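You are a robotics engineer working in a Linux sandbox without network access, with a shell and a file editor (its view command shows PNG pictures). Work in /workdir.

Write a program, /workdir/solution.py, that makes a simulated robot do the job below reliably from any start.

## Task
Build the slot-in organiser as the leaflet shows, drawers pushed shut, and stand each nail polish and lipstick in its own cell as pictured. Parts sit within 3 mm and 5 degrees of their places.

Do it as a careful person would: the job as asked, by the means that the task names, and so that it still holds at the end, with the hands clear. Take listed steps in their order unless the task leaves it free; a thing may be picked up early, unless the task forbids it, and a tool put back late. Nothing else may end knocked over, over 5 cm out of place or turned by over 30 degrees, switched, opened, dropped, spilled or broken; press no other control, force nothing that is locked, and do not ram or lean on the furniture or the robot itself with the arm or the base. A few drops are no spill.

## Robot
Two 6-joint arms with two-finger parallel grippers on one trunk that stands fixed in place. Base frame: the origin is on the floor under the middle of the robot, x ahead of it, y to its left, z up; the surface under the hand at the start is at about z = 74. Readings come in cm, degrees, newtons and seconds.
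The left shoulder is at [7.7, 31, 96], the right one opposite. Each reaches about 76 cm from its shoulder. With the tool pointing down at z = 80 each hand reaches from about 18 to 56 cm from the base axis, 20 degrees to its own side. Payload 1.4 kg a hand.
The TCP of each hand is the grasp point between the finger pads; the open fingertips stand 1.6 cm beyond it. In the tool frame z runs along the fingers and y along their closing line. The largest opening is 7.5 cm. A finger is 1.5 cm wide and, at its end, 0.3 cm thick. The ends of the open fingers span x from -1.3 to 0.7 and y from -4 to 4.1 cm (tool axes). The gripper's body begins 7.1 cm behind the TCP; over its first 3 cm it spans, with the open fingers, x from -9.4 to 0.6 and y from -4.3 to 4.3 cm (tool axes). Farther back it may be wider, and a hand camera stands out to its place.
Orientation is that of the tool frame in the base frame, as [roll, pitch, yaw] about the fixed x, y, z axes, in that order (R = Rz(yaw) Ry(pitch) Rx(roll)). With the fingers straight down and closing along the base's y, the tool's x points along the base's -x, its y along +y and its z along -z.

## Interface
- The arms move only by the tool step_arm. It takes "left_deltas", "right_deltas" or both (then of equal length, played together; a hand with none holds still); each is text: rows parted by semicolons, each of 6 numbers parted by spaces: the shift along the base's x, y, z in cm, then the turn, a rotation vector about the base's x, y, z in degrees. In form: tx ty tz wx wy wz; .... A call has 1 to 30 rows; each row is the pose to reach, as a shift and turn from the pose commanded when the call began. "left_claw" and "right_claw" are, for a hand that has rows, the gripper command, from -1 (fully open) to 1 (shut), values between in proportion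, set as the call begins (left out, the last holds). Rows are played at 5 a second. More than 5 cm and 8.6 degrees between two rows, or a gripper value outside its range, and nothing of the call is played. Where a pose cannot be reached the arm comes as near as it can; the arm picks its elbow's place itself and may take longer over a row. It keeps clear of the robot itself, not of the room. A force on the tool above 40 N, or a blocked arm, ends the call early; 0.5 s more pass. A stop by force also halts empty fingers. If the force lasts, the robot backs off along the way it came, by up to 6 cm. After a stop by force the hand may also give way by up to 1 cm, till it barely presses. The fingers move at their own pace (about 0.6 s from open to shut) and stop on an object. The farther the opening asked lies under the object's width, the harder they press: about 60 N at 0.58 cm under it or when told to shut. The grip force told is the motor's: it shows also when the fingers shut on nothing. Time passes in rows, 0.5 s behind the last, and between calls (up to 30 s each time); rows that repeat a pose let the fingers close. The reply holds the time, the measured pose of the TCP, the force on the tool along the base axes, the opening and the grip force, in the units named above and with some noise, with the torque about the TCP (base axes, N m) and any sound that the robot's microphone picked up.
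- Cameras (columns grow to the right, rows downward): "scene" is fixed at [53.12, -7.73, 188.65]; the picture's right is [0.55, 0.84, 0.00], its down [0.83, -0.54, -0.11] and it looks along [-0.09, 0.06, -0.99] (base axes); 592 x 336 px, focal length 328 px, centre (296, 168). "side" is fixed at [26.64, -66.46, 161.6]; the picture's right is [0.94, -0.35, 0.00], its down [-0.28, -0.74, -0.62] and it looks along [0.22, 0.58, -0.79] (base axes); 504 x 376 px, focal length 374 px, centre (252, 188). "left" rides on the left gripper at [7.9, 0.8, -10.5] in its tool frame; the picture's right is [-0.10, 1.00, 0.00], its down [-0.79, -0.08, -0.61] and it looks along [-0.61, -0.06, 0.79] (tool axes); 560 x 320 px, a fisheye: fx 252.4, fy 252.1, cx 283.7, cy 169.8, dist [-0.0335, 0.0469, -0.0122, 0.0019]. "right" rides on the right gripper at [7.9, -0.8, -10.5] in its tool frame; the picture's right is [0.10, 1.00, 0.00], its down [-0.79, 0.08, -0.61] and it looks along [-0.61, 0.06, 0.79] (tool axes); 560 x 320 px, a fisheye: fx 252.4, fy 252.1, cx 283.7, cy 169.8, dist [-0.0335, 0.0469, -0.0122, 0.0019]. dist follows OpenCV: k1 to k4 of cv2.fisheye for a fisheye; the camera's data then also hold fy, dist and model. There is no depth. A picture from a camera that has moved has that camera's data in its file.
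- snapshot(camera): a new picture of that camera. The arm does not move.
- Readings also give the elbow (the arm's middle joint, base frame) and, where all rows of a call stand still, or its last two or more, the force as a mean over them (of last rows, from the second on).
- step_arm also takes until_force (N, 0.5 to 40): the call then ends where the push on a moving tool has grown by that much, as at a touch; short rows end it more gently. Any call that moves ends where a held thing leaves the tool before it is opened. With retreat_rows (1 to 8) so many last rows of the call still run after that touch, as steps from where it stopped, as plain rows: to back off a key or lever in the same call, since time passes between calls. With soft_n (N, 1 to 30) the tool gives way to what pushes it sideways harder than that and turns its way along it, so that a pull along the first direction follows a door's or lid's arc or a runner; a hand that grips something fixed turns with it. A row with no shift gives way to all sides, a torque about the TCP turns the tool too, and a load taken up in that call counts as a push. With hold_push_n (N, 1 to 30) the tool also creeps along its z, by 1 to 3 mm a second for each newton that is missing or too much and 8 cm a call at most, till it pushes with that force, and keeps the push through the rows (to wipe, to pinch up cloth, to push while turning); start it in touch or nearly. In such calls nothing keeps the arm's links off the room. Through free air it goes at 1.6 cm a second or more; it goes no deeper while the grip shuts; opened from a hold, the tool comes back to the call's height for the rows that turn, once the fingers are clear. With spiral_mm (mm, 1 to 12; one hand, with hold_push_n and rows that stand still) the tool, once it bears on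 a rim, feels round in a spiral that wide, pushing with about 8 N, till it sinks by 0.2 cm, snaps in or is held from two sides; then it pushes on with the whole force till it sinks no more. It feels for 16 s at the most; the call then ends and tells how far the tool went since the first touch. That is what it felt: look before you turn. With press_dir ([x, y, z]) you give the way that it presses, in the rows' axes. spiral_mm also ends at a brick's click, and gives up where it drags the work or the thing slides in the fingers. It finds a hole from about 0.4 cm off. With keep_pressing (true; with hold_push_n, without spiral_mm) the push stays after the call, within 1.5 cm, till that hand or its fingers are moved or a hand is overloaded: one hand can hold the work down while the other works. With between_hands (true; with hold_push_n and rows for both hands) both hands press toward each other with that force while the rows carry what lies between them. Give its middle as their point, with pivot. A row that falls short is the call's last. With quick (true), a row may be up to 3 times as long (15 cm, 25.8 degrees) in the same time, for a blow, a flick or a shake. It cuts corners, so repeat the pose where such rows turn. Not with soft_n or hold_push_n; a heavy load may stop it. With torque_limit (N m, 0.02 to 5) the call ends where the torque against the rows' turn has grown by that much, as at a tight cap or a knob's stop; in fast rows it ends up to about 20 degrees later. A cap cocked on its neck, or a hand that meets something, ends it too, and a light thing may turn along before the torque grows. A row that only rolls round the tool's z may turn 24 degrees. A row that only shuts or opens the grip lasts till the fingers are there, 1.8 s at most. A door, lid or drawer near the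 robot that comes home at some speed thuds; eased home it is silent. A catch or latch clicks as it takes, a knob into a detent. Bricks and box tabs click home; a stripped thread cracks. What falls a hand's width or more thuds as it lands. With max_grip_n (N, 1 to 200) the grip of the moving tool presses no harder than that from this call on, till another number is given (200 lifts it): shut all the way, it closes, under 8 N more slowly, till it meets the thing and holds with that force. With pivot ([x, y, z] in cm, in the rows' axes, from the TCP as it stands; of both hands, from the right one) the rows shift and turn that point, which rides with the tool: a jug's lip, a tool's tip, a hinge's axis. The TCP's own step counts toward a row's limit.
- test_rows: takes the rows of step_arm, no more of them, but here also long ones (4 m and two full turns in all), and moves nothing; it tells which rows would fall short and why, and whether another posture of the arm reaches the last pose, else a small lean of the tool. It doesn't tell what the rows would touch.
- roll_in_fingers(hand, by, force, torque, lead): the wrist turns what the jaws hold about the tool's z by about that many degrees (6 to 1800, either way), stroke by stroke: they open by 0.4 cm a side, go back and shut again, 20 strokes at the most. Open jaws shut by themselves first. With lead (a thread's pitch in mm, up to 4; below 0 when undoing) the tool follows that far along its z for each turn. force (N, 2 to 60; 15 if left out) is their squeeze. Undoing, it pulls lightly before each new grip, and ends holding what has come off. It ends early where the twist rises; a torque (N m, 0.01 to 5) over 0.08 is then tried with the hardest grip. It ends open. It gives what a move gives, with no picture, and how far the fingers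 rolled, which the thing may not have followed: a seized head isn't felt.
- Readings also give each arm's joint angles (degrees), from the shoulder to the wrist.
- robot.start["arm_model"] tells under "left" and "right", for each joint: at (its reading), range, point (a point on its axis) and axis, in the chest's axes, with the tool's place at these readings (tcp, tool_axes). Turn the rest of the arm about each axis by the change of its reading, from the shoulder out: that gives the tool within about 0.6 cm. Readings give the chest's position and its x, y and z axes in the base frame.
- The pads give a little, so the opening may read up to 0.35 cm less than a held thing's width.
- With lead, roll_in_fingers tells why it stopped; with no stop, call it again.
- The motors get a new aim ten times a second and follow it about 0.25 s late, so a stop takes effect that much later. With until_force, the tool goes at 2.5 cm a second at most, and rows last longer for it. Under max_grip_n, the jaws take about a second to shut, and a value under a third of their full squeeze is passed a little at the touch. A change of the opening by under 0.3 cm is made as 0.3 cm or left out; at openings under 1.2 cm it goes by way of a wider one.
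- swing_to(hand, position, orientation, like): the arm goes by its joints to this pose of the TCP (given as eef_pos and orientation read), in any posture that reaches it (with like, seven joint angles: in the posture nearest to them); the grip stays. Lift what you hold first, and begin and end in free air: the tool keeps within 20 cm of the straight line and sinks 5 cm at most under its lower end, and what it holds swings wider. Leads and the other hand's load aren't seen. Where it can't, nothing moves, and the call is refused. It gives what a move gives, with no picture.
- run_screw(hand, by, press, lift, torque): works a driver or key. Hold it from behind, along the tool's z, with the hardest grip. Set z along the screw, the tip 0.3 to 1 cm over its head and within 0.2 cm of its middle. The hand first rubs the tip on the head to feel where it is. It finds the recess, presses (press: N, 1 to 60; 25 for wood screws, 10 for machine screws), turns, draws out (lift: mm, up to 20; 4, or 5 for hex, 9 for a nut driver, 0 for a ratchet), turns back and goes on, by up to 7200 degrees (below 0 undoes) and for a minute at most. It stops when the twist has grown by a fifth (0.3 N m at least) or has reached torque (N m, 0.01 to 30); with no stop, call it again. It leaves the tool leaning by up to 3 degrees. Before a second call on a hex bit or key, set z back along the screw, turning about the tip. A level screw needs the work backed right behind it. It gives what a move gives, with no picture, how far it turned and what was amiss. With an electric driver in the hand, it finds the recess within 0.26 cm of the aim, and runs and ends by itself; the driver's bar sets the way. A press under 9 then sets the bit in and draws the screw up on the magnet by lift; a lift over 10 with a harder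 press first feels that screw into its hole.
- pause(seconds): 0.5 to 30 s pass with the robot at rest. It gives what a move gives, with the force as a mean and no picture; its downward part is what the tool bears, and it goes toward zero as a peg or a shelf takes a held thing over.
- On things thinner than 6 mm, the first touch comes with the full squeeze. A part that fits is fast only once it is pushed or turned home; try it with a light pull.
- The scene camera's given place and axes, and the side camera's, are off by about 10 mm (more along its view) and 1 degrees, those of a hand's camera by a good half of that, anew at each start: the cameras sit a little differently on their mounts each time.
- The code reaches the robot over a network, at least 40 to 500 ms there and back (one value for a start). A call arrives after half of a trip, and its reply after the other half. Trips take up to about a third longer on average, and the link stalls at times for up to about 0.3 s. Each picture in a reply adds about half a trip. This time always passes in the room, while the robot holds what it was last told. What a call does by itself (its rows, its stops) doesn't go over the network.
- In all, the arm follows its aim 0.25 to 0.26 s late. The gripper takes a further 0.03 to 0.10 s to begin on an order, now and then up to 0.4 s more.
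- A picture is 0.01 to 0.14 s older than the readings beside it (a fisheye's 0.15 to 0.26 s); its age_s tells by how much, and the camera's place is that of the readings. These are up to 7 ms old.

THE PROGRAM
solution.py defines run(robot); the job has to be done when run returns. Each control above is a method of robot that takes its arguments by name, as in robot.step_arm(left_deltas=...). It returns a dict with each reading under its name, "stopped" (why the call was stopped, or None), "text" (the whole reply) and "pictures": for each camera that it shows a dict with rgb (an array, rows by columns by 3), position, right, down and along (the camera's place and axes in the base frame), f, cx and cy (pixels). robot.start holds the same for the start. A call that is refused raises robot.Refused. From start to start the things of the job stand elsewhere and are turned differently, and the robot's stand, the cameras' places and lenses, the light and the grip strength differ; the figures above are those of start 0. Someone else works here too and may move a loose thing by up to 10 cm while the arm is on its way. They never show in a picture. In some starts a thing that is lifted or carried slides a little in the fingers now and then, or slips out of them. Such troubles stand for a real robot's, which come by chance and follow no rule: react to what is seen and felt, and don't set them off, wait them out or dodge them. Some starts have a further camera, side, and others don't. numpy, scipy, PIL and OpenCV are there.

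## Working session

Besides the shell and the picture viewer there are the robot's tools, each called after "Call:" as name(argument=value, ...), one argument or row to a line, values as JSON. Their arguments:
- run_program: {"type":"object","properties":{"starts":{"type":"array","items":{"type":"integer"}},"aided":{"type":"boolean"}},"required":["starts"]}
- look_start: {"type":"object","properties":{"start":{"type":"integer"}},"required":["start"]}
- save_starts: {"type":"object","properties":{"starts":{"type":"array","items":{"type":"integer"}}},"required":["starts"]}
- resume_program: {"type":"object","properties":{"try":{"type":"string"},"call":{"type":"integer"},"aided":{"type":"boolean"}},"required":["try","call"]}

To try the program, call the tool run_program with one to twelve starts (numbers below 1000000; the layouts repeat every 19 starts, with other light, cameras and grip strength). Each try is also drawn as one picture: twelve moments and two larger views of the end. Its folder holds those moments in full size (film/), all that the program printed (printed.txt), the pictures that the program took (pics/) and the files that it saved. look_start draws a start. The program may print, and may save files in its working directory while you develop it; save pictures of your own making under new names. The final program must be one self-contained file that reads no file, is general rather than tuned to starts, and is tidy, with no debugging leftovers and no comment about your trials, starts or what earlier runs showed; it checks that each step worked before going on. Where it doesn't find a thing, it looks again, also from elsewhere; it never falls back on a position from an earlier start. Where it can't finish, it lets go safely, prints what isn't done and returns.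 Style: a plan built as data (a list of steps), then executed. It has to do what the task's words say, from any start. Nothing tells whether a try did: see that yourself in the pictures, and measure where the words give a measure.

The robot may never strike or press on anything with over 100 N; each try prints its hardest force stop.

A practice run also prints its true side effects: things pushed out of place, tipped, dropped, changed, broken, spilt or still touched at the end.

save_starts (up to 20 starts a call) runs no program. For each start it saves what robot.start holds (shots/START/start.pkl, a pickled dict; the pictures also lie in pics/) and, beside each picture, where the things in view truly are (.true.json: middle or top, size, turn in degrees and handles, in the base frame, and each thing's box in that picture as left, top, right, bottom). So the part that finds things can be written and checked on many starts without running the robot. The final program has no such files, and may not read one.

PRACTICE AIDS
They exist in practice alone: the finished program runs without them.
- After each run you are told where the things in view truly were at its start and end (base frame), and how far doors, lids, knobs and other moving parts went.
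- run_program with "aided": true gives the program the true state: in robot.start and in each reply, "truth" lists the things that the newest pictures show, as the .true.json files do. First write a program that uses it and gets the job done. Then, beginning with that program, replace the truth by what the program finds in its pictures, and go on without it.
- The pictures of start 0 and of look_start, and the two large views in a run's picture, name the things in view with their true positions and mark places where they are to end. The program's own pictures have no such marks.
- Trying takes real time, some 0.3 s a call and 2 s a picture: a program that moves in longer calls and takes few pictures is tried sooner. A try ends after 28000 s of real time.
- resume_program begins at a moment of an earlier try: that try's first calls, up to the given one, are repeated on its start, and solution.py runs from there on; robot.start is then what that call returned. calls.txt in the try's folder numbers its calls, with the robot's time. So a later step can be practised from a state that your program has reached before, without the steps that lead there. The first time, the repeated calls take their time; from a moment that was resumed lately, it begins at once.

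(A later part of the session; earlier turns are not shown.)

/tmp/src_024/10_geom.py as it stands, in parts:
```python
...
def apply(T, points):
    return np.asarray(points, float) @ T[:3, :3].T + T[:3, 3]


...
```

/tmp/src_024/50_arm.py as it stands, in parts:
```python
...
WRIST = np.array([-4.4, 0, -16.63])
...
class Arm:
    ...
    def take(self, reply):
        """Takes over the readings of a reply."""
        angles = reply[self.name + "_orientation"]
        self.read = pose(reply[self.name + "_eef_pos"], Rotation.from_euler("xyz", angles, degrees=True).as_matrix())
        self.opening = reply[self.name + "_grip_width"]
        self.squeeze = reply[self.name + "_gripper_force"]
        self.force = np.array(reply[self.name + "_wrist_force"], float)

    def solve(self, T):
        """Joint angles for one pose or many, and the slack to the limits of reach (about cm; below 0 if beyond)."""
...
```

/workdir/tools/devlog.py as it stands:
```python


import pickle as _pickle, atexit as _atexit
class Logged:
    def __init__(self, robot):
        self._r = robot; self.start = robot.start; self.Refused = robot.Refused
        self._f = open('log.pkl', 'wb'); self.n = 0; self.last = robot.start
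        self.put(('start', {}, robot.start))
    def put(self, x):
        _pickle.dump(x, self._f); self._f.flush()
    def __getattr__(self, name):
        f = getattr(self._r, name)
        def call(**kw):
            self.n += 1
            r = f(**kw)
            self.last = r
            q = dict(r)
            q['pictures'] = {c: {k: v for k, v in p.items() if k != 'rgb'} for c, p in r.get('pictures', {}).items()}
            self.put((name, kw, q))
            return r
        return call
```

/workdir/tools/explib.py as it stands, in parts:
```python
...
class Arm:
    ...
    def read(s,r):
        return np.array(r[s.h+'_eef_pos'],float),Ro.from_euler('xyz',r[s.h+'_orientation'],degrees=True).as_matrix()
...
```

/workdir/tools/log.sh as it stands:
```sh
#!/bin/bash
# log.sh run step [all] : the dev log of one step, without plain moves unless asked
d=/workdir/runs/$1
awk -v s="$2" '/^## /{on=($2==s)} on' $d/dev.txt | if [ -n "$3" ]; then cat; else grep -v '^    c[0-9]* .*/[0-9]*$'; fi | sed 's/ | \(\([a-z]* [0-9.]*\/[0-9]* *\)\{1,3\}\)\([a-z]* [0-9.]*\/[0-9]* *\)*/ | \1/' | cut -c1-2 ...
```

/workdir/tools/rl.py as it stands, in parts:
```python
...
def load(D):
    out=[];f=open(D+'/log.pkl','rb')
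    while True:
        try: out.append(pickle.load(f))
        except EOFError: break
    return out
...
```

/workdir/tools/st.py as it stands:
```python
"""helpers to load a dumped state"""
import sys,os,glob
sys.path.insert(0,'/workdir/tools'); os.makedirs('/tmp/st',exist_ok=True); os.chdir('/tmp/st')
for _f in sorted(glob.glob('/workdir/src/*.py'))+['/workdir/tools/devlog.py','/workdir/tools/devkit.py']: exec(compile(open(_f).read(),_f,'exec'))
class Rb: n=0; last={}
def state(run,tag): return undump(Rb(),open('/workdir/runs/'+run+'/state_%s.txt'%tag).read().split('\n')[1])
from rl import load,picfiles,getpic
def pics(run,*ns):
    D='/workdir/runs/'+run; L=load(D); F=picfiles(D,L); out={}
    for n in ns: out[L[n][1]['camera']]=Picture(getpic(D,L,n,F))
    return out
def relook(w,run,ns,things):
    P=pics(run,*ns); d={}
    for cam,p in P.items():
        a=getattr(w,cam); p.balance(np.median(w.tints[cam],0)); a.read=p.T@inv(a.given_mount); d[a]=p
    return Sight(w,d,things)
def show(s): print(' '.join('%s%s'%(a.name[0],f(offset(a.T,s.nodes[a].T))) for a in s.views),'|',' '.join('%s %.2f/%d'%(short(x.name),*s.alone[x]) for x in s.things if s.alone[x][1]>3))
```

```bash
cd /workdir; tools/log.sh 024_start1 17 all | head -60; tools/log.sh 024_start17 23 all | head -40; cat tools/mont.py
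```

```text
## 17 fit_in teal polish 0
    c407 t922 r n14 at[32.7 -44.5 89.2] off[0.03 0.07 -0.05 -0.2 0.0 0.4] F[-1 0 1] w7.48/0
  L408 0.2s r[0.51 0.97 -0.41 -2.1 1.2 -0.2] | teapol 0.81/37 tra 1.00/50 blupol 0.73/40 
     truth teapol err[-1.87 -0.52 -0.02] yaw -0.0/-92 tilt 0.0/0
    c409 t925 r n4 at[32.7 -44.5 89.2] off[0.00 0.09 -0.09 -0.2 0.2 0.4] F[0 -0 0] w3.57/0
    c410 t928 r n10 at[32.8 -45.4 84.9] off[-0.01 0.12 0.06 0.1 0.2 0.4] F[0 0 0] w3.57/0
  L411 0.2s r[0.11 0.13 0.04 0.1 -0.2 0.0] | teapol 0.90/55 tra 0.97/63 blupol 0.79/54 
     truth teapol err[-1.87 -0.55 -0.01] yaw -0.0/-92 tilt 0.1/0
    c412 t931 r n9 at[32.7 -45.7 81.9] off[-0.00 -0.02 0.05 -0.1 -0.1 0.3] F[-0 -1 -0] w3.57/0
    c413 t933 r n4 at[32.7 -45.6 81.8] off[-0.01 0.01 -0.03 0.0 0.0 0.3] F[0 1 2] w1.43/52
    c414 t935 r n8 at[32.5 -45.6 83.4] off[-0.17 0.05 -0.19 0.0 0.2 0.2] F[-0 0 -1] w1.43/52
    c415 t941 l n25 at[21.0 42.5 103.3] off[0.07 -0.06 0.20 -0.3 -0.8 -0.2] F[0 0 0] w1.60/0
    c416 t948 r n29 at[43.6 -2.2 93.4] off[-0.11 0.03 -0.41 -0.3 0.1 0.1] F[1 0 -1] w1.43/52
    c417 t955 l n30 at[34.1 16.8 106.4] off[-0.05 -0.16 0.21 0.2 0.2 -0.3] F[0 0 -0] w1.60/0
    c418 t956 l n2 at[34.1 16.7 106.4] off[-0.02 -0.26 0.22 0.4 -0.1 -0.6] F[-0 0 -0] w7.45/0
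  L420 0.6s r[1.03 -0.00 0.83 -0.6 1.0 -1.3] l[0.07 -0.34 0.28 0.3 -1.4 -2.0] | teapol 0.49/70 dec 0.87/373 middiv 0.93/46 grip[-0.21 0.01 0.04 0.2 1.7 0.0]
     truth teapol err[-0.72 -0.85 -0.06] yaw 138.7/44 tilt 2.4/2 dec err[-0.96 -0.59 0.01] yaw -117.3/-117 tilt 0.8/0
  L420w 1.0s r[1.33 -0.04 0.89 -0.7 0.9 -1.4] l[0.24 -0.33 0.69 0.2 -1.8 -2.3] | teapol 0.51/71 dec 0.87/373 middiv 0.91/45 grip[-0.21 0.03 0.04 0.5 1.6 -0.0]
     truth teapol err[-0.48 -1.03 -0.10] yaw 138.8/44 tilt 2.6/2 dec err[-0.74 -0.79 -0.00] yaw -117.2/-117 tilt 0.9/0
FAILED the teal polish is not where it was
== f17_0 call 420 cpu 86
## 17 fit_in teal polish 1
    c421 t960 r n4 at[42.4 -1.1 94.4] off[-0.08 0.05 -0.22 -0.5 0.1 0.4] F[1 0 -1] w1.43/52
    c422 t963 l n9 at[40.3 17.9 108.2] off[0.05 -0.18 -0.16 0.2 0.6 -0.3] F[-1 -0 -1] w7.45/0
  L424 0.6s r[0.08 -0.01 0.04 -0.0 0.0 0.1] l[-0.04 -0.18 -0.08 0.9 0.4 0.3] | teapol 0.50/71 dec 0.89/353 middiv 0.91/45 grip[-0.22 0.02 -0.01 0.3 2.2 0.0]
     truth teapol err[-0.72 -0.88 -0.06] yaw 138.1/44 tilt 1.8/1 dec err[-0.93 -0.60 0.02] yaw -117.4/-117 tilt 0.7/0
  L424w 0.8s r[0.05 -0.01 0.05 -0.0 -0.0 0.0] l[-0.17 -0.10 -0.10 1.1 0.7 0.3] | teapol 0.48/71 dec 0.90/354 middiv 0.92/45 grip[-0.22 0.02 0.02 0.4 1.9 0.0]
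     truth teapol err[-0.74 -0.88 -0.04] yaw 138.1/44 tilt 1.6/1 dec err[-0.95 -0.58 0.01] yaw -117.3/-117 tilt 0.7/0
FAILED the teal polish is not where it was
== f17_1 call 424 cpu 87
## 17 fit_in teal polish 2
    c425 t967 r n4 at[42.4 -1.1 94.4] off[-0.08 0.01 -0.18 -0.5 0.1 0.4] F[-1 -1 -2] w1.43/53
    c426 t969 l n4 at[40.6 17.8 108.3] off[0.11 -0.17 -0.07 0.5 0.5 -0.2] F[0 -0 -0] w7.45/0
  L428 0.6s r[-0.00 -0.02 -0.01 -0.0 -0.0 0.0] l[-0.05 -0.00 0.00 -0.0 0.1 0.0] | teapol 0.50/71 dec 0.88/354 londiv 0.84/74 grip[-0.24 0.02 -0.05 0.2 2.6 0.0]
     truth teapol err[-0.70 -0.83 -0.11] yaw 138.1/44 tilt 2.1/1 dec err[-0.91 -0.58 0.01] yaw -117.3/-117 tilt 0.6/0
  L428w 0.7s r[0.01 -0.01 -0.02 -0.0 -0.0 0.1] l[-0.18 -0.02 0.03 -0.1 0.2 0.1] | teapol 0.50/71 dec 0.89/351 londiv 0.88/71 grip[-0.26 0.02 -0.13 0.3 3.2 0.0]
     truth teapol err[-0.72 -0.82 -0.17] yaw 138.0/44 tilt 2.7/1 dec err[-0.91 -0.58 0.02] yaw -117.4/-117 tilt 0.7/0
FAILED the teal polish is not where it was
== f17_2 call 428 cpu 89
## 17 fit_in teal polish 3
    c429 t973 r n4 at[42.3 -1.1 94.5] off[-0.10 -0.01 -0.13 -0.4 0.1 0.4] F[-0 -1 -1] w1.43/52
    c430 t975 l n4 at[40.6 17.8 108.3] off[0.08 -0.22 -0.09 0.5 0.4 -0.1] F[-1 -0 -0] w7.45/0
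  L432 0.5s r[-0.01 -0.00 0.00 -0.0 0.0 -0.0] l[-0.01 0.02 -0.00 0.0 0.0 0.0] | teapol 0.51/71 dec 0.89/353 middiv 0.92/44 grip[-0.24 0.02 -0.07 0.3 2.7 0.0]
     truth teapol err[-0.63 -0.82 -0.20] yaw 138.1/43 tilt 2.2/1 dec err[-0.91 -0.58 0.01] yaw -117.3/-117 tilt 0.6/0
  L432w 0.7s r[-0.02 -0.01 0.01 -0.0 0.0 -0.0] l[-0.05 0.04 0.00 0.1 0.1 0.1] | teapol 0.51/70 dec 0.88/355 middiv 0.93/44 grip[-0.24 0.02 -0.07 0.3 2.7 0.0]
     truth teapol err[-0.63 -0.81 -0.21] yaw 138.1/43 tilt 2.3/1 dec err[-0.91 -0.57 0.01] yaw -117.3/-117 tilt 0.6/0
    c433 t979 r n6 at[42.5 -1.1 93.2] off[-0.03 0.08 -0.09 -0.2 -0.1 0.1] F[0 1 -0] w1.43/52
  L435 0.5s r[-0.11 -0.03 0.00 0.1 0.0 -0.1] l[-0.01 0.03 0.02 -0.0 0.0 0.0] | teapol 0.50/70 dec 0.89/364 middiv 0.92/46 grip[-0.01 0.01 0.00 0.1 0.1 0.0]
     truth teapol err[-0.68 -0.91 -0.19] yaw 137.9/43 tilt 0.4/2 dec err[-0.88 -0.63 0.02] yaw -117.4/-117 tilt 0.7/0
  L435w 0.7s r[-0.18 -0.04 -0.01 0.2 0.1 -0.2] l[-0.07 0.01 0.02 0.0 0.1 0.1] | teapol 0.51/70 dec 0.88/369 middiv 0.92/46 grip[-0.02 0.03 0.02 0.3 0.1 0.0]
     truth teapol err[-0.72 -0.86 -0.17] yaw 138.0/43 tilt 0.5/2 dec err[-0.90 -0.58 0.01] yaw -117.4/-117 tilt 0.6/0
    c436 t982 r n4 at[42.6 -1.4 93.2] off[-0.10 0.00 -0.09 -0.2 0.1 0.3] F[-1 -1 -2] w1.43/52
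  L438 0.5s r[-0.02 -0.01 0.00 0.1 0.0 0.0] l[-0.02 0.02 0.01 0.0 0.0 -0.0] | teapol 0.50/70 dec 0.88/377 middiv 0.92/46 grip[-0.01 0.00 0.00 0.0 0.1 0.0]
     truth teapol err[-0.64 -0.92 -0.16] yaw 137.8/43 tilt 0.8/3 dec err[-0.87 -0.64 0.02] yaw -117.5/-117 tilt 0.6/0
  L438w 0.7s r[-0.05 -0.01 -0.00 0.1 0.1 0.0] l[-0.10 0.05 0.06 0.1 0.2 0.0] | teapol 0.50/71 dec 0.88/377 middiv 0.92/46 grip[-0.01 0.02 0.00 0.2 0.1 0.0]
     truth teapol err[-0.65 -0.91 -0.16] yaw 137.8/43 tilt 0.8/3 dec err[-0.88 -0.63 0.02] yaw -117.4/-117 tilt 0.6/0
    c439 t987 r n9 at[42.6 -1.4 89.6] off[-0.01 0.00 -0.14 -0.2 -0.2 0.3] F[-1 -0 0] w1.43/52
   stroke spot [0.02 0.02 0.16] want [0.00 0.00 0.30] rot [0.2 -0.1 0.3] want [0.0 0.0 0.0]
    c440 t989 r n6 at[42.6 -1.4 89.3] off[0.01 -0.02 -0.19 -0.3 0.2 0.3] F[-1 -0 1] w1.43/52
   stroke spot [0.06 0.01 -0.19] want [0.00 0.00 0.00] rot [-0.0 -0.3 0.3] want [0.0 0.0 0.0]
## 23 fit_in purple lipstick 0
    c616 t1289 l n30 at[43.1 27.4 88.6] off[-0.01 0.01 0.10 0.4 -0.2 -0.3] F[1 -0 -0] w3.34/0
    c617 t1290 l n2 at[43.1 27.4 88.5] off[-0.01 0.01 0.09 0.3 -0.1 -0.3] F[1 -1 -0] w3.34/0
  L618 0.2s l[-0.07 -0.86 -0.22 -0.1 -0.7 0.5] | purlip 0.95/36 rac 0.92/67 dec 0.66/23 
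     truth purlip err[4.81 19.08 -6.75] yaw -0.2/-69 tilt 0.1/0
    c619 t1292 l n2 at[43.1 27.5 88.5] off[0.05 0.07 0.02 0.3 -0.4 0.0] F[0 0 -0] w3.93/0
    c620 t1295 l n10 at[42.5 28.2 84.3] off[0.09 -0.01 0.04 0.0 -0.0 -0.0] F[-0 -1 -0] w3.93/0
  L621 0.3s l[-0.01 -0.03 -0.00 -0.1 -0.1 -0.1] | purlip 0.99/51 rac 1.00/66 dec 1.00/25 
     truth purlip err[4.79 19.07 -6.74] yaw -0.2/-69 tilt 0.2/0
    c622 t1298 l n9 at[42.3 28.2 81.3] off[0.02 0.07 0.07 0.1 -0.0 0.0] F[-0 1 0] w3.93/0
    c623 t1299 l n4 at[42.3 28.2 81.3] off[0.02 0.04 0.07 0.0 0.0 0.0] F[0 -0 1] w2.12/57
    c624 t1302 l n8 at[42.1 28.2 82.9] off[-0.19 0.01 -0.24 -0.2 0.4 -0.1] F[-1 -0 -0] w2.12/57
    c625 t1306 r n16 at[20.8 -42.6 103.1] off[-0.12 -0.06 0.01 -0.1 -0.0 0.1] F[0 -0 1] w7.48/0
    c626 t1314 l n30 at[39.5 5.5 97.8] off[1.88 5.27 4.53 -2.4 -0.9 25.0] F[-3 4 -2] w2.12/57
    c627 t1316 l n9 at[37.6 0.3 93.3] off[0.03 0.08 0.05 0.0 0.1 -0.0] F[0 0 1] w2.12/56
    c628 t1320 r n17 at[20.8 -11.7 107.5] off[-0.05 -0.01 0.36 0.1 -0.2 -0.1] F[0 -0 1] w7.48/0
  L630 0.7s l[0.74 -0.79 0.20 0.5 -0.6 -0.7] r[0.07 0.01 0.06 -0.0 0.2 0.1] | purlip 0.34/63 dec 0.85/305 londiv 0.92/99 grip[0.19 -0.00 0.12 -0.1 0.7 -0.0]
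     truth purlip err[-0.19 -8.00 5.15] yaw -134.7/-69 tilt 0.7/0 dec err[-0.24 -0.51 0.00] yaw -89.7/-90 tilt 0.1/0
  L630w 1.1s l[0.95 -1.09 0.21 0.5 -0.7 -0.5] r[0.17 0.37 0.27 0.1 0.2 0.3] | purlip 0.34/63 dec 0.87/309 londiv 0.93/98 grip[0.20 -0.01 0.10 -0.1 0.7 -0.0]
     truth purlip err[-0.26 -7.66 5.13] yaw -134.9/-69 tilt 0.7/0 dec err[-0.31 -0.17 -0.00] yaw -89.9/-90 tilt 0.1/0
FAILED the purple lipstick is not where it was
== f23_0 call 630 cpu 126
## 23 fit_in purple lipstick 1
    c631 t1324 l n4 at[37.6 -1.3 93.4] off[-0.10 0.06 -0.14 0.2 0.4 0.2] F[-0 0 0] w2.12/57
    c632 t1326 r n4 at[20.8 -12.1 107.3] off[-0.13 0.10 0.14 0.1 -0.0 0.1] F[1 0 -0] w7.48/0
  L634 0.7s l[0.01 0.07 0.02 -0.0 -0.1 0.0] r[0.04 0.05 -0.00 -0.1 0.1 -0.0] | purlip 0.31/62 dec 0.85/289 middiv 0.94/51 grip[0.20 -0.03 0.10 -0.3 0.7 -0.0]
     truth purlip err[-0.11 -9.62 5.15] yaw -134.5/-69 tilt 0.9/0 dec err[-0.23 -0.58 0.00] yaw -89.7/-90 tilt 0.1/0
  L634w 0.8s l[0.06 0.03 0.01 -0.0 -0.1 -0.0] r[0.05 0.10 -0.03 -0.1 0.1 -0.1] | purlip 0.36/62 dec 0.86/291 middiv 0.94/51 grip[0.22 -0.06 -0.03 -0.5 -0.8 0.0]
     truth purlip err[-0.07 -9.50 5.02] yaw -134.4/-69 tilt 1.3/0 dec err[-0.24 -0.52 0.00] yaw -89.7/-90 tilt 0.1/0
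FAILED the purple lipstick is not where it was
== f23_1 call 634 cpu 128
## 23 fit_in purple lipstick 2
    c635 t1330 l n4 at[37.6 -1.3 93.4] off[-0.06 0.04 -0.12 0.1 0.2 0.1] F[0 0 -1] w2.12/58
    c636 t1332 r n4 at[20.9 -12.3 107.2] off[-0.15 0.04 0.12 0.2 0.0 0.2] F[1 0 -0] w7.48/0
  L638 0.7s l[0.00 -0.03 0.01 0.0 0.0 0.0] r[-0.03 -0.01 -0.02 0.0 0.0 0.0] | purlip 0.33/63 dec 0.86/287 londiv 0.97/89 grip[0.20 -0.03 0.10 -0.3 0.7 -0.0]
     truth purlip err[-0.10 -9.65 5.17] yaw -134.6/-69 tilt 0.9/0 dec err[-0.21 -0.57 0.01] yaw -89.7/-90 tilt 0.1/0
  L638w 0.8s l[-0.01 -0.04 0.02 0.0 -0.0 0.0] r[-0.06 0.01 -0.06 0.1 0.1 0.1] | purlip 0.33/63 dec 0.86/286 londiv 0.96/94 grip[0.20 -0.03 0.11 -0.3 0.7 -0.0]
     truth purlip err[-0.11 -9.66 5.17] yaw -134.7/-69 tilt 0.9/0 dec err[-0.23 -0.58 0.00] yaw -89.7/-90 tilt 0.1/0
FAILED the purple lipstick is not where it was
== f23_2 call 638 cpu 130
import sys,cv2,numpy as np
# usage: mont.py out scale cols rot files...
out,sc,cols,rot=sys.argv[1],float(sys.argv[2]),int(sys.argv[3]),int(sys.argv[4])
ims=[]
for f in sys.argv[5:]:
    im=cv2.imread(f)
    if im is None: continue
    if rot: im=im[::-1,::-1].copy()
    im=cv2.resize(im,None,fx=sc,fy=sc,interpolation=cv2.INTER_CUBIC if sc>1 else cv2.INTER_AREA)
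    cv2.putText(im,f.split('/')[-1][:-4],(5,18),0,0.55,(0,255,255),2)
    ims.append(im)
H=max(i.shape[0] for i in ims);W=max(i.shape[1] for i in ims)
ims=[np.pad(i,((0,H-i.shape[0]),(0,W-i.shape[1]),(0,0))) for i in ims]
while len(ims)%cols: ims.append(ims[0]*0)
cv2.imwrite(out,np.vstack([np.hstack(ims[i:i+cols]) for i in range(0,len(ims),cols)]))
```

```bash
cd /workdir; python3 tools/mont.py v/a.png 0.62 3 0 runs/024_start1/L0420.jpg runs/024_start1/L0493.jpg runs/024_start17/L0630.jpg
```

```text
(no output)
```

View /workdir/v/a.png

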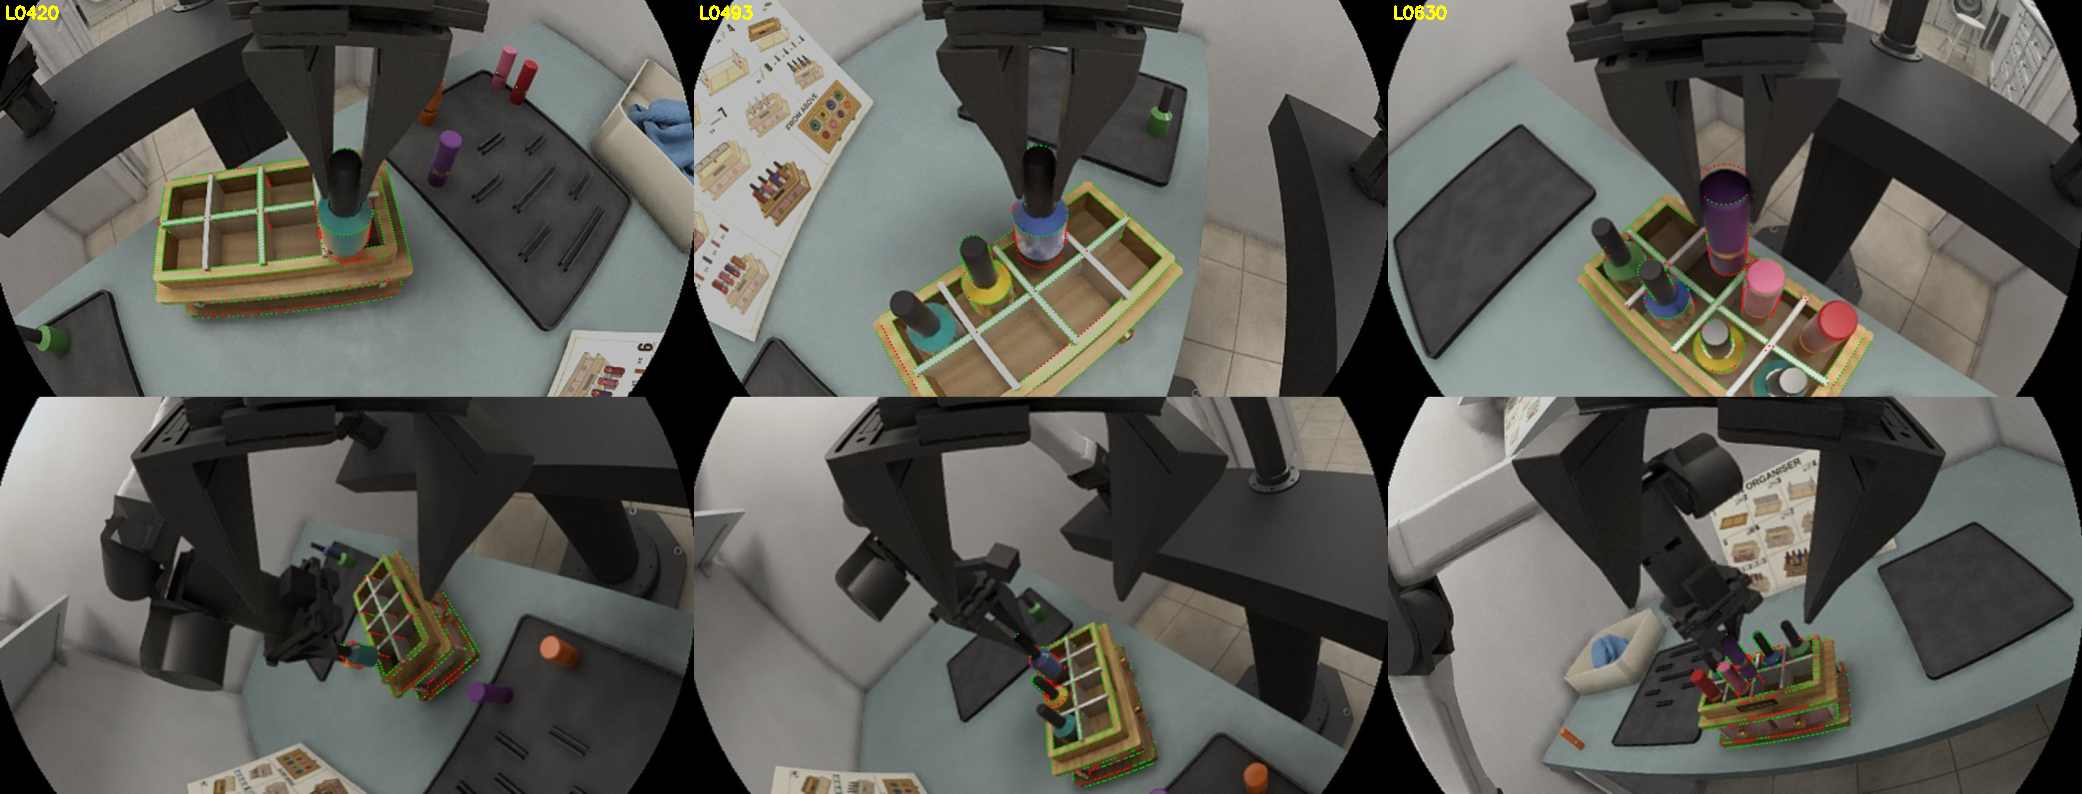

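```bash
cd /workdir; ls runs/024_start17 | grep -v '^L0' | head -60; grep -n 'oralip\|orange\|thud\|heard\|sound' runs/024_start17/dev.txt | cut -c1-210 | head -40
```

```text
calls.txt
dev.txt
errs.txt
film
film.png
log.pkl
pics
printed.txt
solution.py
state_1.txt
state_10.txt
state_11.txt
state_12.txt
state_13.txt
state_14.txt
state_15.txt
state_16.txt
state_17.txt
state_18.txt
state_19.txt
state_2.txt
state_20.txt
state_21.txt
state_22.txt
state_23.txt
state_3.txt
state_4.txt
state_5.txt
state_6.txt
state_7.txt
state_8.txt
state_9.txt
state_f18_0.txt
state_f23_0.txt
state_f23_1.txt
state_f23_2.txt
state_f23_3.txt
17:  find orange lipstick 1.86 [36.3 35.6 74.0] yaw -0 tilt 0
135:  L70 0.3s l[0.42 -0.98 -0.02 0.4 0.8 0.3] | oralip 0.93/43 rac 0.75/33 purlip 0.99/39 redlip 0.95/41 middiv 0.99/48 lefdiv 0.98/29
136:     truth oralip err[-10.90 -6.97 -0.50] yaw 0.0/21 tilt 0.0/0
139:  L73 0.3s l[-0.09 -0.05 -0.10 -0.2 0.0 -0.2] | oralip 0.89/60 rac 0.72/27 purlip 0.95/60 redlip 0.95/50 middiv 1.00/50 lefdiv 0.96/31
140:     truth oralip err[-10.90 -6.97 -0.50] yaw 0.0/21 tilt 0.1/0
145:  L78 0.1s l[-0.28 -0.42 -0.25 -0.2 -0.4 -0.0] | oralip 0.94/47 rac 0.98/19  grip[-0.25 -0.02 -0.14 -0.2 1.7 0.0]
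146:     truth oralip err[-9.40 15.40 1.65] yaw -29.9/21 tilt 1.2/0
152:  L84 0.1s l[-0.12 -0.06 0.27 0.2 -0.1 0.1] | oralip 0.92/53 rac 0.99/21
153:     truth oralip err[-8.95 15.82 -0.50] yaw -30.2/21 tilt 0.0/0
```

```bash
cd /workdir; tools/log.sh 024_start17 3 all | head -40; tools/log.sh 024_start17 16 all | head -40; tools/log.sh 024_start17 18 all | head -20
```

```text
## 3 draw_near rack 0
    c69 t153 l n19 at[35.2 36.2 88.0] off[0.24 0.18 0.04 0.3 0.1 -0.3] F[1 0 -0] w1.97/0
  L70 0.3s l[0.42 -0.98 -0.02 0.4 0.8 0.3] | oralip 0.93/43 rac 0.75/33 purlip 0.99/39 
     truth oralip err[-10.90 -6.97 -0.50] yaw 0.0/21 tilt 0.0/0
    c71 t155 l n2 at[35.2 36.2 88.0] off[0.21 0.13 0.02 0.3 -0.1 -0.1] F[1 0 0] w3.97/0
    c72 t158 l n10 at[33.9 35.9 83.8] off[-0.01 -0.04 -0.11 -0.0 0.0 0.1] F[-0 -0 -0] w3.97/0
  L73 0.3s l[-0.09 -0.05 -0.10 -0.2 0.0 -0.2] | oralip 0.89/60 rac 0.72/27 purlip 0.95/60 
     truth oralip err[-10.90 -6.97 -0.50] yaw 0.0/21 tilt 0.1/0
    c74 t161 l n10 at[33.9 35.9 80.8] off[0.06 0.02 -0.03 -0.1 0.2 0.3] F[0 -0 -0] w3.97/0
    c75 t163 l n4 at[34.0 35.9 80.8] off[0.09 0.01 -0.06 0.2 0.1 0.2] F[-0 0 2] w2.12/57
    c76 t165 l n8 at[33.8 35.8 82.6] off[-0.12 -0.02 0.03 -0.1 0.0 0.1] F[0 0 -1] w2.12/57
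    c77 t171 l n24 at[35.0 58.8 82.8] off[-0.21 -0.24 0.05 -0.1 -0.0 -0.0] F[-1 -1 1] w2.12/57
  L78 0.1s l[-0.28 -0.42 -0.25 -0.2 -0.4 -0.0] | oralip 0.94/47 rac 0.98/19  grip[-0.25 -0.02 -0.14 -0.2 1.7 0.0]
     truth oralip err[-9.40 15.40 1.65] yaw -29.9/21 tilt 1.2/0
    c79 t173 l n5 at[35.2 59.5 81.2] off[0.03 -0.04 0.09 0.2 -0.1 -0.2] F[-0 -0 -1] w2.12/57
    c80 t175 l n5 at[35.2 59.5 81.1] off[0.05 -0.01 0.40 0.2 -0.1 -0.2] F[1 -0 4] w2.12/57
    c81 t176 l n3 at[35.3 59.4 81.1] off[0.06 -0.14 0.05 -0.0 0.1 -0.1] F[-2 -2 0] w2.12/57
    c82 t177 l n2 at[35.2 59.4 81.1] off[0.02 -0.09 0.05 -0.0 -0.0 -0.1] F[-0 -1 -0] w3.34/0
    c83 t180 l n10 at[35.1 59.4 84.8] off[-0.05 -0.08 -0.30 -0.1 0.2 -0.2] F[-0 -0 0] w3.34/0
  L84 0.1s l[-0.12 -0.06 0.27 0.2 -0.1 0.1] | oralip 0.92/53 rac 0.99/21
     truth oralip err[-8.95 15.82 -0.50] yaw -30.2/21 tilt 0.0/0
    c85 t186 l n24 at[46.5 32.2 83.9] off[0.12 0.16 -0.06 0.0 0.0 0.0] F[1 0 1] w3.34/0
  L86 0.3s l[-0.53 -0.02 0.07 -0.1 -0.8 -0.4] | rac 0.85/31 lefdiv 0.95/21 rigdiv 1.00/44 
     truth lefdiv err[0.14 -0.26 -0.01] yaw -90.6/-90 tilt 0.8/0
    c87 t188 l n4 at[46.5 32.2 83.8] off[0.12 0.16 -0.08 0.2 -0.0 -0.1] F[0 0 -0] w3.02/0
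    c88 t191 l n9 at[46.4 31.4 80.0] off[0.04 -0.02 -0.02 0.0 -0.0 -0.1] F[0 -0 1] w3.02/0
  L89 0.3s l[-0.01 0.01 -0.02 -0.0 -0.0 0.0] | rac 0.95/32 lefdiv 0.97/15 rigdiv 1.00/62 
     truth lefdiv err[0.12 -0.29 -0.01] yaw -90.6/-90 tilt 0.7/0
    c90 t194 l n11 at[45.7 31.3 76.1] off[-0.64 -0.01 -0.08 0.3 1.4 0.1] F[-1 1 6] w3.02/0
    c91 t196 l n4 at[46.3 31.4 76.1] off[-0.11 0.08 -0.06 0.1 0.2 0.2] F[-0 -1 4] w1.24/0
    c92 t199 l n11 at[40.8 31.6 76.1] off[-0.07 0.09 -0.07 0.2 0.1 0.0] F[6 -1 2] w1.26/2
    c93 t200 l n3 at[41.1 31.6 76.2] off[0.32 0.01 0.14 -0.2 -0.8 0.1] F[0 -1 -1] w1.22/0
    c94 t201 l n2 at[41.2 31.6 76.2] off[0.45 0.04 0.16 -0.3 -1.2 0.1] F[1 -0 -1] w3.02/0
    c95 t204 l n10 at[41.0 31.5 81.7] off[-0.14 -0.10 -0.02 -0.1 0.3 0.0] F[-0 -0 0] w3.02/0
  L96 0.3s l[0.01 0.05 0.00 -0.0 0.0 -0.0] | rac 0.97/31 lefdiv 0.89/18 rigdiv 0.99/58 
     truth lefdiv err[0.09 -0.14 0.00] yaw -91.0/-91 tilt 0.6/0
== 4 call 96 cpu 33
## 16 put_back rack 0
    c431 t909 l n19 at[41.6 31.6 81.8] off[0.04 0.24 -0.17 0.2 -0.2 0.0] F[-0 0 1] w1.60/0
  L432 0.2s l[0.24 -0.41 -0.18 0.2 0.4 0.4] | rac 0.94/61 purlip 0.91/56 redlip 0.87/10
     truth purlip err[-3.04 -14.73 0.01] yaw -0.3/21 tilt 0.1/0
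    c433 t911 l n2 at[41.7 31.6 81.8] off[0.05 0.21 -0.17 0.2 -0.2 0.2] F[-1 0 0] w3.00/0
    c434 t914 l n10 at[41.4 31.7 77.7] off[0.15 0.15 -0.12 0.1 -0.3 0.3] F[-0 0 -1] w3.00/0
  L435 0.2s l[0.03 -0.03 -0.03 -0.0 0.0 -0.0] | rac 0.93/53 purlip 0.90/79
     truth purlip err[-3.03 -14.72 0.01] yaw -0.3/21 tilt 0.1/0
    c436 t916 l n5 at[40.7 31.7 76.1] off[-0.44 0.08 -0.07 0.3 0.8 0.2] F[-1 -0 4] w2.98/0
    c437 t918 l n4 at[41.1 31.7 76.1] off[-0.09 0.10 -0.05 0.3 -0.0 0.3] F[0 -1 4] w1.24/3
    c438 t920 l n11 at[46.9 31.4 76.2] off[0.04 -0.06 0.15 0.4 -0.5 -0.0] F[-6 0 4] w1.24/3
    c439 t922 l n3 at[46.8 31.4 76.2] off[-0.15 0.05 0.02 0.1 0.2 0.0] F[0 0 -1] w1.20/0
    c440 t923 l n2 at[46.8 31.5 76.2] off[-0.16 0.06 0.03 0.1 0.1 0.0] F[2 -1 0] w3.00/0
    c441 t926 l n10 at[46.7 31.4 81.6] off[-0.08 -0.04 -0.12 0.0 0.1 0.0] F[0 0 -0] w3.00/0
  L442 0.2s l[-0.00 -0.06 0.12 0.0 -0.1 0.0] | rac 0.89/58 purlip 0.90/57 redlip 0.74/10
     truth purlip err[-2.92 -14.96 -0.06] yaw -0.2/21 tilt 0.1/0
== 17 call 442 cpu 80
## 18 fit_in yellow polish 0
    c470 t990 r n30 at[22.8 -42.6 107.5] off[1.85 -0.02 4.46 -7.7 -6.1 10.1] F[2 0 2] w2.65/0
    c471 t992 r n6 at[21.1 -42.5 103.0] off[0.14 0.07 -0.10 0.4 0.3 0.1] F[-0 0 -1] w2.65/0
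    c472 t999 l n30 at[36.4 1.0 93.7] off[3.61 16.26 5.26 -3.2 26.4 80.6] F[2 -0 1] w7.43/0
    c473 t1004 l n19 at[32.8 -15.3 88.3] off[0.06 -0.05 -0.07 -0.2 0.1 -0.2] F[-0 1 1] w7.43/0
  L474 0.2s l[0.65 -1.64 0.54 -1.7 -0.2 -1.4] | yelpol 0.71/55 tra 0.95/24 bas 0.66/10 
     truth yelpol err[-0.13 -0.33 -0.05] yaw 104.9/-66 tilt 0.0/0
    c475 t1006 l n4 at[32.8 -15.3 88.2] off[0.08 -0.10 -0.20 -0.1 0.1 -0.2] F[0 -1 1] w3.63/0
    c476 t1008 l n10 at[32.1 -15.6 81.1] off[-0.85 1.83 -3.83 5.9 2.8 -0.3] F[-0 1 0] w3.63/0
    c477 t1011 l n9 at[31.8 -15.0 80.8] off[-0.28 0.61 -2.32 1.8 0.3 -0.3] F[-0 1 3] w3.63/0
FAILED something is in the way of the left hand
== f18_0 call 477 cpu 86
## 18 fit_in yellow polish 1
    c478 t1018 l n30 at[34.2 36.2 105.0] off[13.23 -6.29 1.90 7.6 -0.1 -62.4] F[2 0 1] w3.63/0
    c479 t1022 l n12 at[21.0 42.5 103.1] off[0.05 0.00 0.03 0.1 -0.4 -0.2] F[1 -1 0] w3.63/0
    c480 t1026 r n17 at[33.9 -17.3 88.6] off[-0.26 -0.08 0.12 -0.2 0.1 -0.1] F[-1 -1 -0] w2.65/0
  L481 0.2s r[-0.50 -0.09 -0.12 -0.7 -0.7 0.5] | yelpol 0.78/44 tra 0.81/25 bas 0.83/38 
     truth yelpol err[-0.29 -0.29 -0.05] yaw 104.9/-65 tilt 0.0/0
    c482 t1028 r n2 at[34.0 -17.3 88.6] off[-0.23 -0.06 0.12 0.1 0.1 -0.1] F[1 0 1] w3.55/0
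    c483 t1030 r n10 at[33.5 -16.6 84.6] off[-0.08 -0.19 0.08 -0.1 -0.0 -0.2] F[0 -1 -0] w3.55/0
```

```bash
cd /workdir; cat tools/rl.py | head -40; cat > /tmp/j.py <<'E'
exec(open('/workdir/tools/st.py').read())
for run,ns,arm in (('024_start17',range(472,480),'left'),('024_start12',range(40,48),'left')):
    L=load('/workdir/runs/'+run); w=state(run,'1'); a=getattr(w,arm)
    for n in ns:
        e=L[n]; 
        if e[0]!='step_arm': continue
        r=e[2]; a.take(r); q,s=a.solve(a.read)
        W=apply(a.read,WRIST)-a.foot
        print(n,r[arm+'_joint angles'],'pos',a.read[:3,3],'slack %.1f'%s,'wrist r %.1f'%np.hypot(*W[:2]),'F',a.force,r['text'].split('\n')[0][:100] if r['stopped'] else '', e[1].get(arm+'_deltas','').split(';')[-1])
E
python3 /tmp/j.py
```

```text
import pickle,cv2,json,numpy as np
def load(D):
    out=[];f=open(D+'/log.pkl','rb')
    while True:
        try: out.append(pickle.load(f))
        except EOFError: break
    return out
def picdata(D,n,cam):
    d=json.load(open(f'{D}/pics/{n:03d}_{cam}.json')); d['rgb']=cv2.imread(f'{D}/pics/{n:03d}_{cam}.png')[:,:,::-1]
    return d
def plot(series,out,W=1500,h=170):
    ims=[]
    cols=[(200,0,0),(0,0,220),(0,150,0),(0,140,200),(150,0,150)]
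    for name,ys in series:
        im=np.full((h,W,3),255,np.uint8); lo=min(np.nanmin(y) for y in ys); hi=max(np.nanmax(y) for y in ys)+1e-9
        if lo<0<hi: cv2.line(im,(0,int(h-8-(0-lo)/(hi-lo)*(h-16))),(W,int(h-8-(0-lo)/(hi-lo)*(h-16))),(200,200,200))
        for y,c in zip(ys,cols):
            pts=np.c_[np.linspace(60,W-10,len(y)),h-8-(np.array(y)-lo)/(hi-lo)*(h-16)].astype(np.int32)
            cv2.polylines(im,[pts],False,c,1,cv2.LINE_AA)
            for p in pts: cv2.circle(im,tuple(int(x) for x in p),2,c,-1)
        cv2.putText(im,'%.2f'%hi,(2,14),0,.45,(0,0,0));cv2.putText(im,'%.2f'%lo,(2,h-4),0,.45,(0,0,0));cv2.putText(im,name,(2,h//2),0,.5,(0,0,0)); im[-1]=0
        ims.append(im)
    cv2.imwrite(out,np.vstack(ims))
import glob,os
def picfiles(D,L=None):
    L=L or load(D)
    fs=sorted((f for f in glob.glob(D+'/pics/*.png') if not os.path.basename(f).startswith('000_')),key=lambda f:int(os.path.basename(f).split('_')[0]))
    ns=[n for n,(name,kw,r) in enumerate(L) if name=='snapshot']
    return dict(zip(ns,fs[len(fs)-len(ns):] if len(fs)>=len(ns) else fs))
def getpic(D,L,n,files=None):
    files=files or picfiles(D,L)
    cam=L[n][1]['camera']; d=dict(L[n][2]['pictures'][cam]); d['rgb']=cv2.imread(files[n])[:,:,::-1]
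    return d
def reading(L,n):
    while 'time_s' not in L[n][2]: n-=1
    return L[n][2]
472 [39.5, 39.9, 0.0, 60.4, 77.5, 69.4, -43.6] pos [36.37  1.04 93.66] slack 2.1 wrist r 44.4 F [ 1.6 -0.4  0.8]  -5.4636 -22.8298 -10.1846 16.8394 113.6988 112.7187
473 [63.8, 57.1, 0.0, 42.3, 75.4, 89.2, -102.5] pos [ 32.82 -15.27  88.33] slack 1.6 wrist r 50.0 F [-0.3  1.3  0.7]  -3.8598 -16.2759 -5.4661 3.0097 -25.9692 -80.7355
475 [63.8, 57.7, 0.0, 41.5, 75.7, 89.2, -102.5] pos [ 32.84 -15.32  88.2 ] slack 1.5 wrist r 50.1 F [ 0.5 -1.2  0.8]  0.0000 0.0000 0.0000 0.0000 0.0000 0.0000
476 [64.9, 76.4, 0.0, 20.6, 86.2, 89.9, -102.9] pos [ 32.09 -15.57  81.13] slack 0.1 wrist r 52.3 F [-0.4  0.7  0.4]  -1.0893 0.6074 -7.1400 9.7752 3.6240 -1.4669
477 [65.0, 75.7, 0.0, 22.8, 86.4, 90.4, -103.1] pos [ 31.81 -14.96  80.81] slack 0.1 wrist r 52.1 F [-0.4  0.8  3.4]  -0.2859 0.6497 -1.7198 2.1830 1.0946 -0.3268
478 [-7.8, 1.3, 0.0, 86.9, 78.5, 90.4, -31.0] pos [ 34.17  36.25 104.97] slack 1.9 wrist r 28.6 F [2.1 0.  1.4]  2.8743 50.4301 25.5255 -14.5864 -18.2290 144.6427
479 [-40.0, -15.2, 0.0, 105.1, 79.8, 89.8, -0.2] pos [ 20.99  42.54 103.1 ] slack 1.7 wrist r 20.9 F [ 0.7 -0.7  0.5]  -13.3745 6.0659 -1.7114 -7.7193 0.1775 62.5160
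40 [31.1, 57.8, 0.0, 68.6, 35.6, 94.0, 14.8] pos [49.71  3.66 76.2 ] slack 5.8 wrist r 49.9 F [-1.7  0.6  1.7]  0.0000 0.0000 0.0000 0.0000 0.0000 0.0000
41 [31.4, 50.9, 0.0, 69.2, 42.9, 93.8, 14.9] pos [48.39  4.13 81.25] slack 5.9 wrist r 48.9 F [-0.6 -0.2 -0.2]  -0.9550 0.4283 5.8645 0.5564 -0.5288 -0.4001
42 [30.5, 59.1, 0.0, 50.3, 58.5, 90.3, 14.7] pos [49.12  3.41 82.71] slack 2.6 wrist r 51.3 F [-4.   1.2 -0.3]  0.8337 -0.3776 0.8677 -0.2289 6.5149 0.0620
44 [28.4, 79.2, 0.0, 25.9, 69.9, 88.0, 11.9] pos [50.12  4.45 76.07] slack 0.3 wrist r 53.8 F [-5.9  1.4  2.2]  1.1607 1.6171 -7.9499 3.3426 7.1428 -1.1838
45 [28.4, 79.8, 0.0, 24.2, 74.7, 87.6, 12.1] pos [48.72  5.07 76.5 ] slack 0.2 wrist r 53.4 F [ 0.1  0.6 -0.7]  -1.0674 -0.4937 2.8952 -0.9166 1.7400 -0.0589
46 [29.2, 59.6, 0.0, 53.6, 45.5, 91.8, 12.6] pos [53.27  3.1  81.22] slack 3.1 wrist r 52.4 F [ 4.  -2.6  0. ]  3.9830 -1.5541 4.5679 -5.5582 -18.5422 0.9631
```

```bash
cd /workdir; ls runs/024_start17/film; python3 tools/mont.py v/a.png 0.62 4 0 runs/024_start17/film/*; python3 -c "
import cv2; print(cv2.imread('/workdir/v/a.png').shape)"
```

```text
00_0s.png
01_30s.png
02_95s.png
03_136s.png
04_199s.png
05_287s.png
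06_458s.png
07_640s.png
08_796s.png
09_936s.png
10_1162s.png
11_1337s.png
(744, 1588, 3)
```

View /workdir/v/a.png

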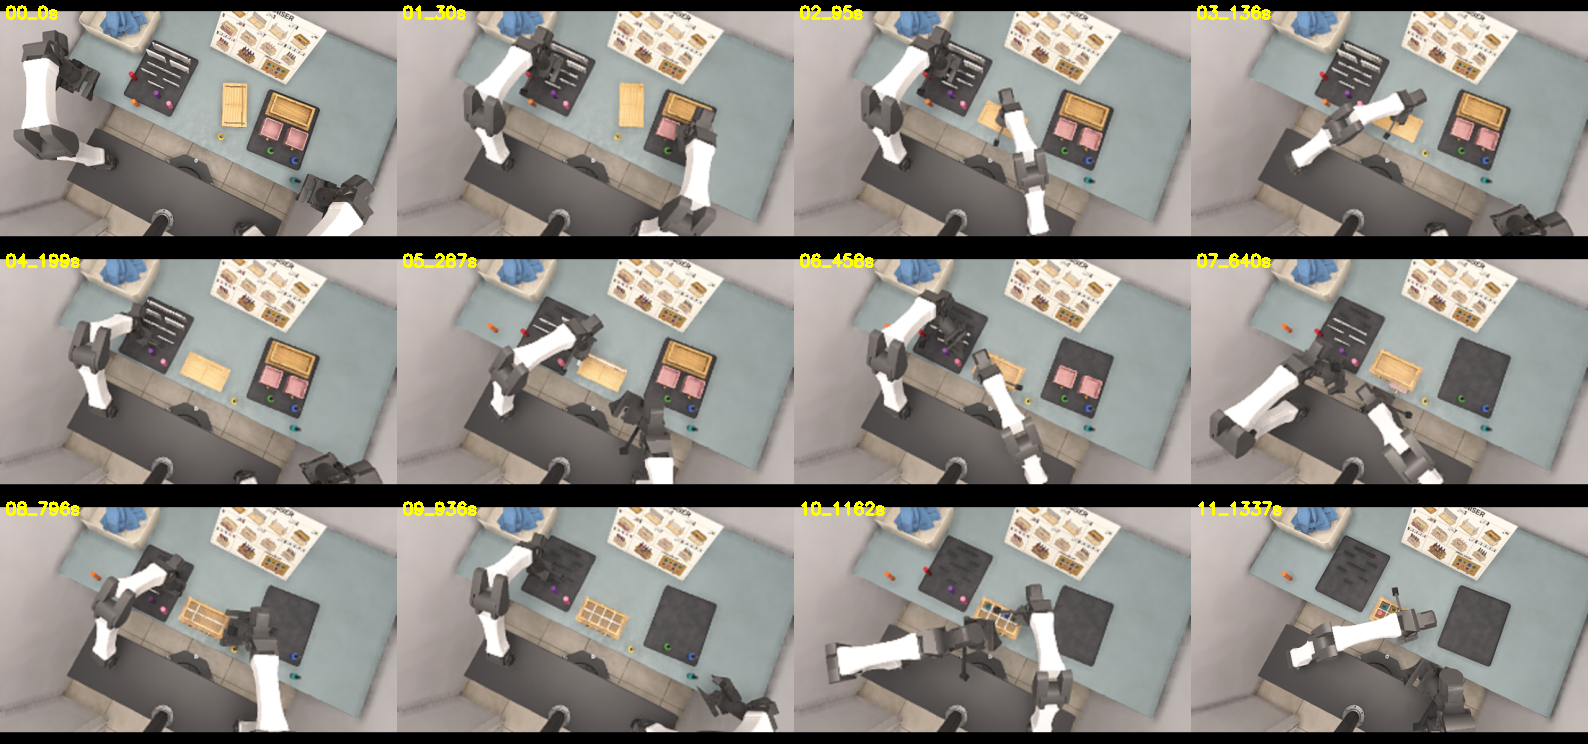

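```bash
cd /workdir; cat tools/ed.py; cat tools/build.py; ls shots | head -50; ls tools; cat > /tmp/e1.py <<'E'
import sys; sys.path.insert(0,'/workdir/tools')
from ed import *
E
grep -n "def \|^for\|^print" tools/scene*.py 2>/dev/null | head
```

```text
def sub(f,a,b):
    f='/workdir/'+f; s=open(f).read(); assert s.count(a)==1,(f,s.count(a),a); open(f,'w').write(s.replace(a,b))
def between(f,a,b,new):
    """replaces from the start of a up to the start of b (b=None: end)"""
    f='/workdir/'+f; s=open(f).read(); assert s.count(a)==1,(f,s.count(a),a); i=s.index(a); j=len(s) if b is None else s.index(b,i+1)
    open(f,'w').write(s[:i]+new+s[j:])
"""build.py [experiment.py]: joins src/*.py (and a dev script) into solution.py"""
import sys,glob
s=''.join(open(f).read() for f in sorted(glob.glob('/workdir/src/*.py')))
if len(sys.argv)>1:
    s+='\n\n'+open('/workdir/tools/devlog.py').read()+open('/workdir/tools/devkit.py').read()
    for f in sys.argv[1:]: s+='\n'+open(f).read()
compile(s,'solution.py','exec')
open('/workdir/solution.py','w').write(s); print(len(s.split('\n')),'lines')
0
1
10
11
12
13
14
15
16
17
18
2
3
4
5
6
7
8
9
an1.py
an2.py
build.py
core.py
crop.py
devkit.py
devlog.py
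dims.py
ed.py
explib.py
f1.py
f2.py
fing.py
g.py
g2.py
g3.py
go.py
k0.py
lay.py
log.sh
mock.py
mont.py
plot.py
pnp.py
replay.py
rl.py
site0.py
st.py
stiff.py
t1.py
t2.py
t3.py
t4.py
t5.py
t6.py
tab.py
tf.py
tr.py
```

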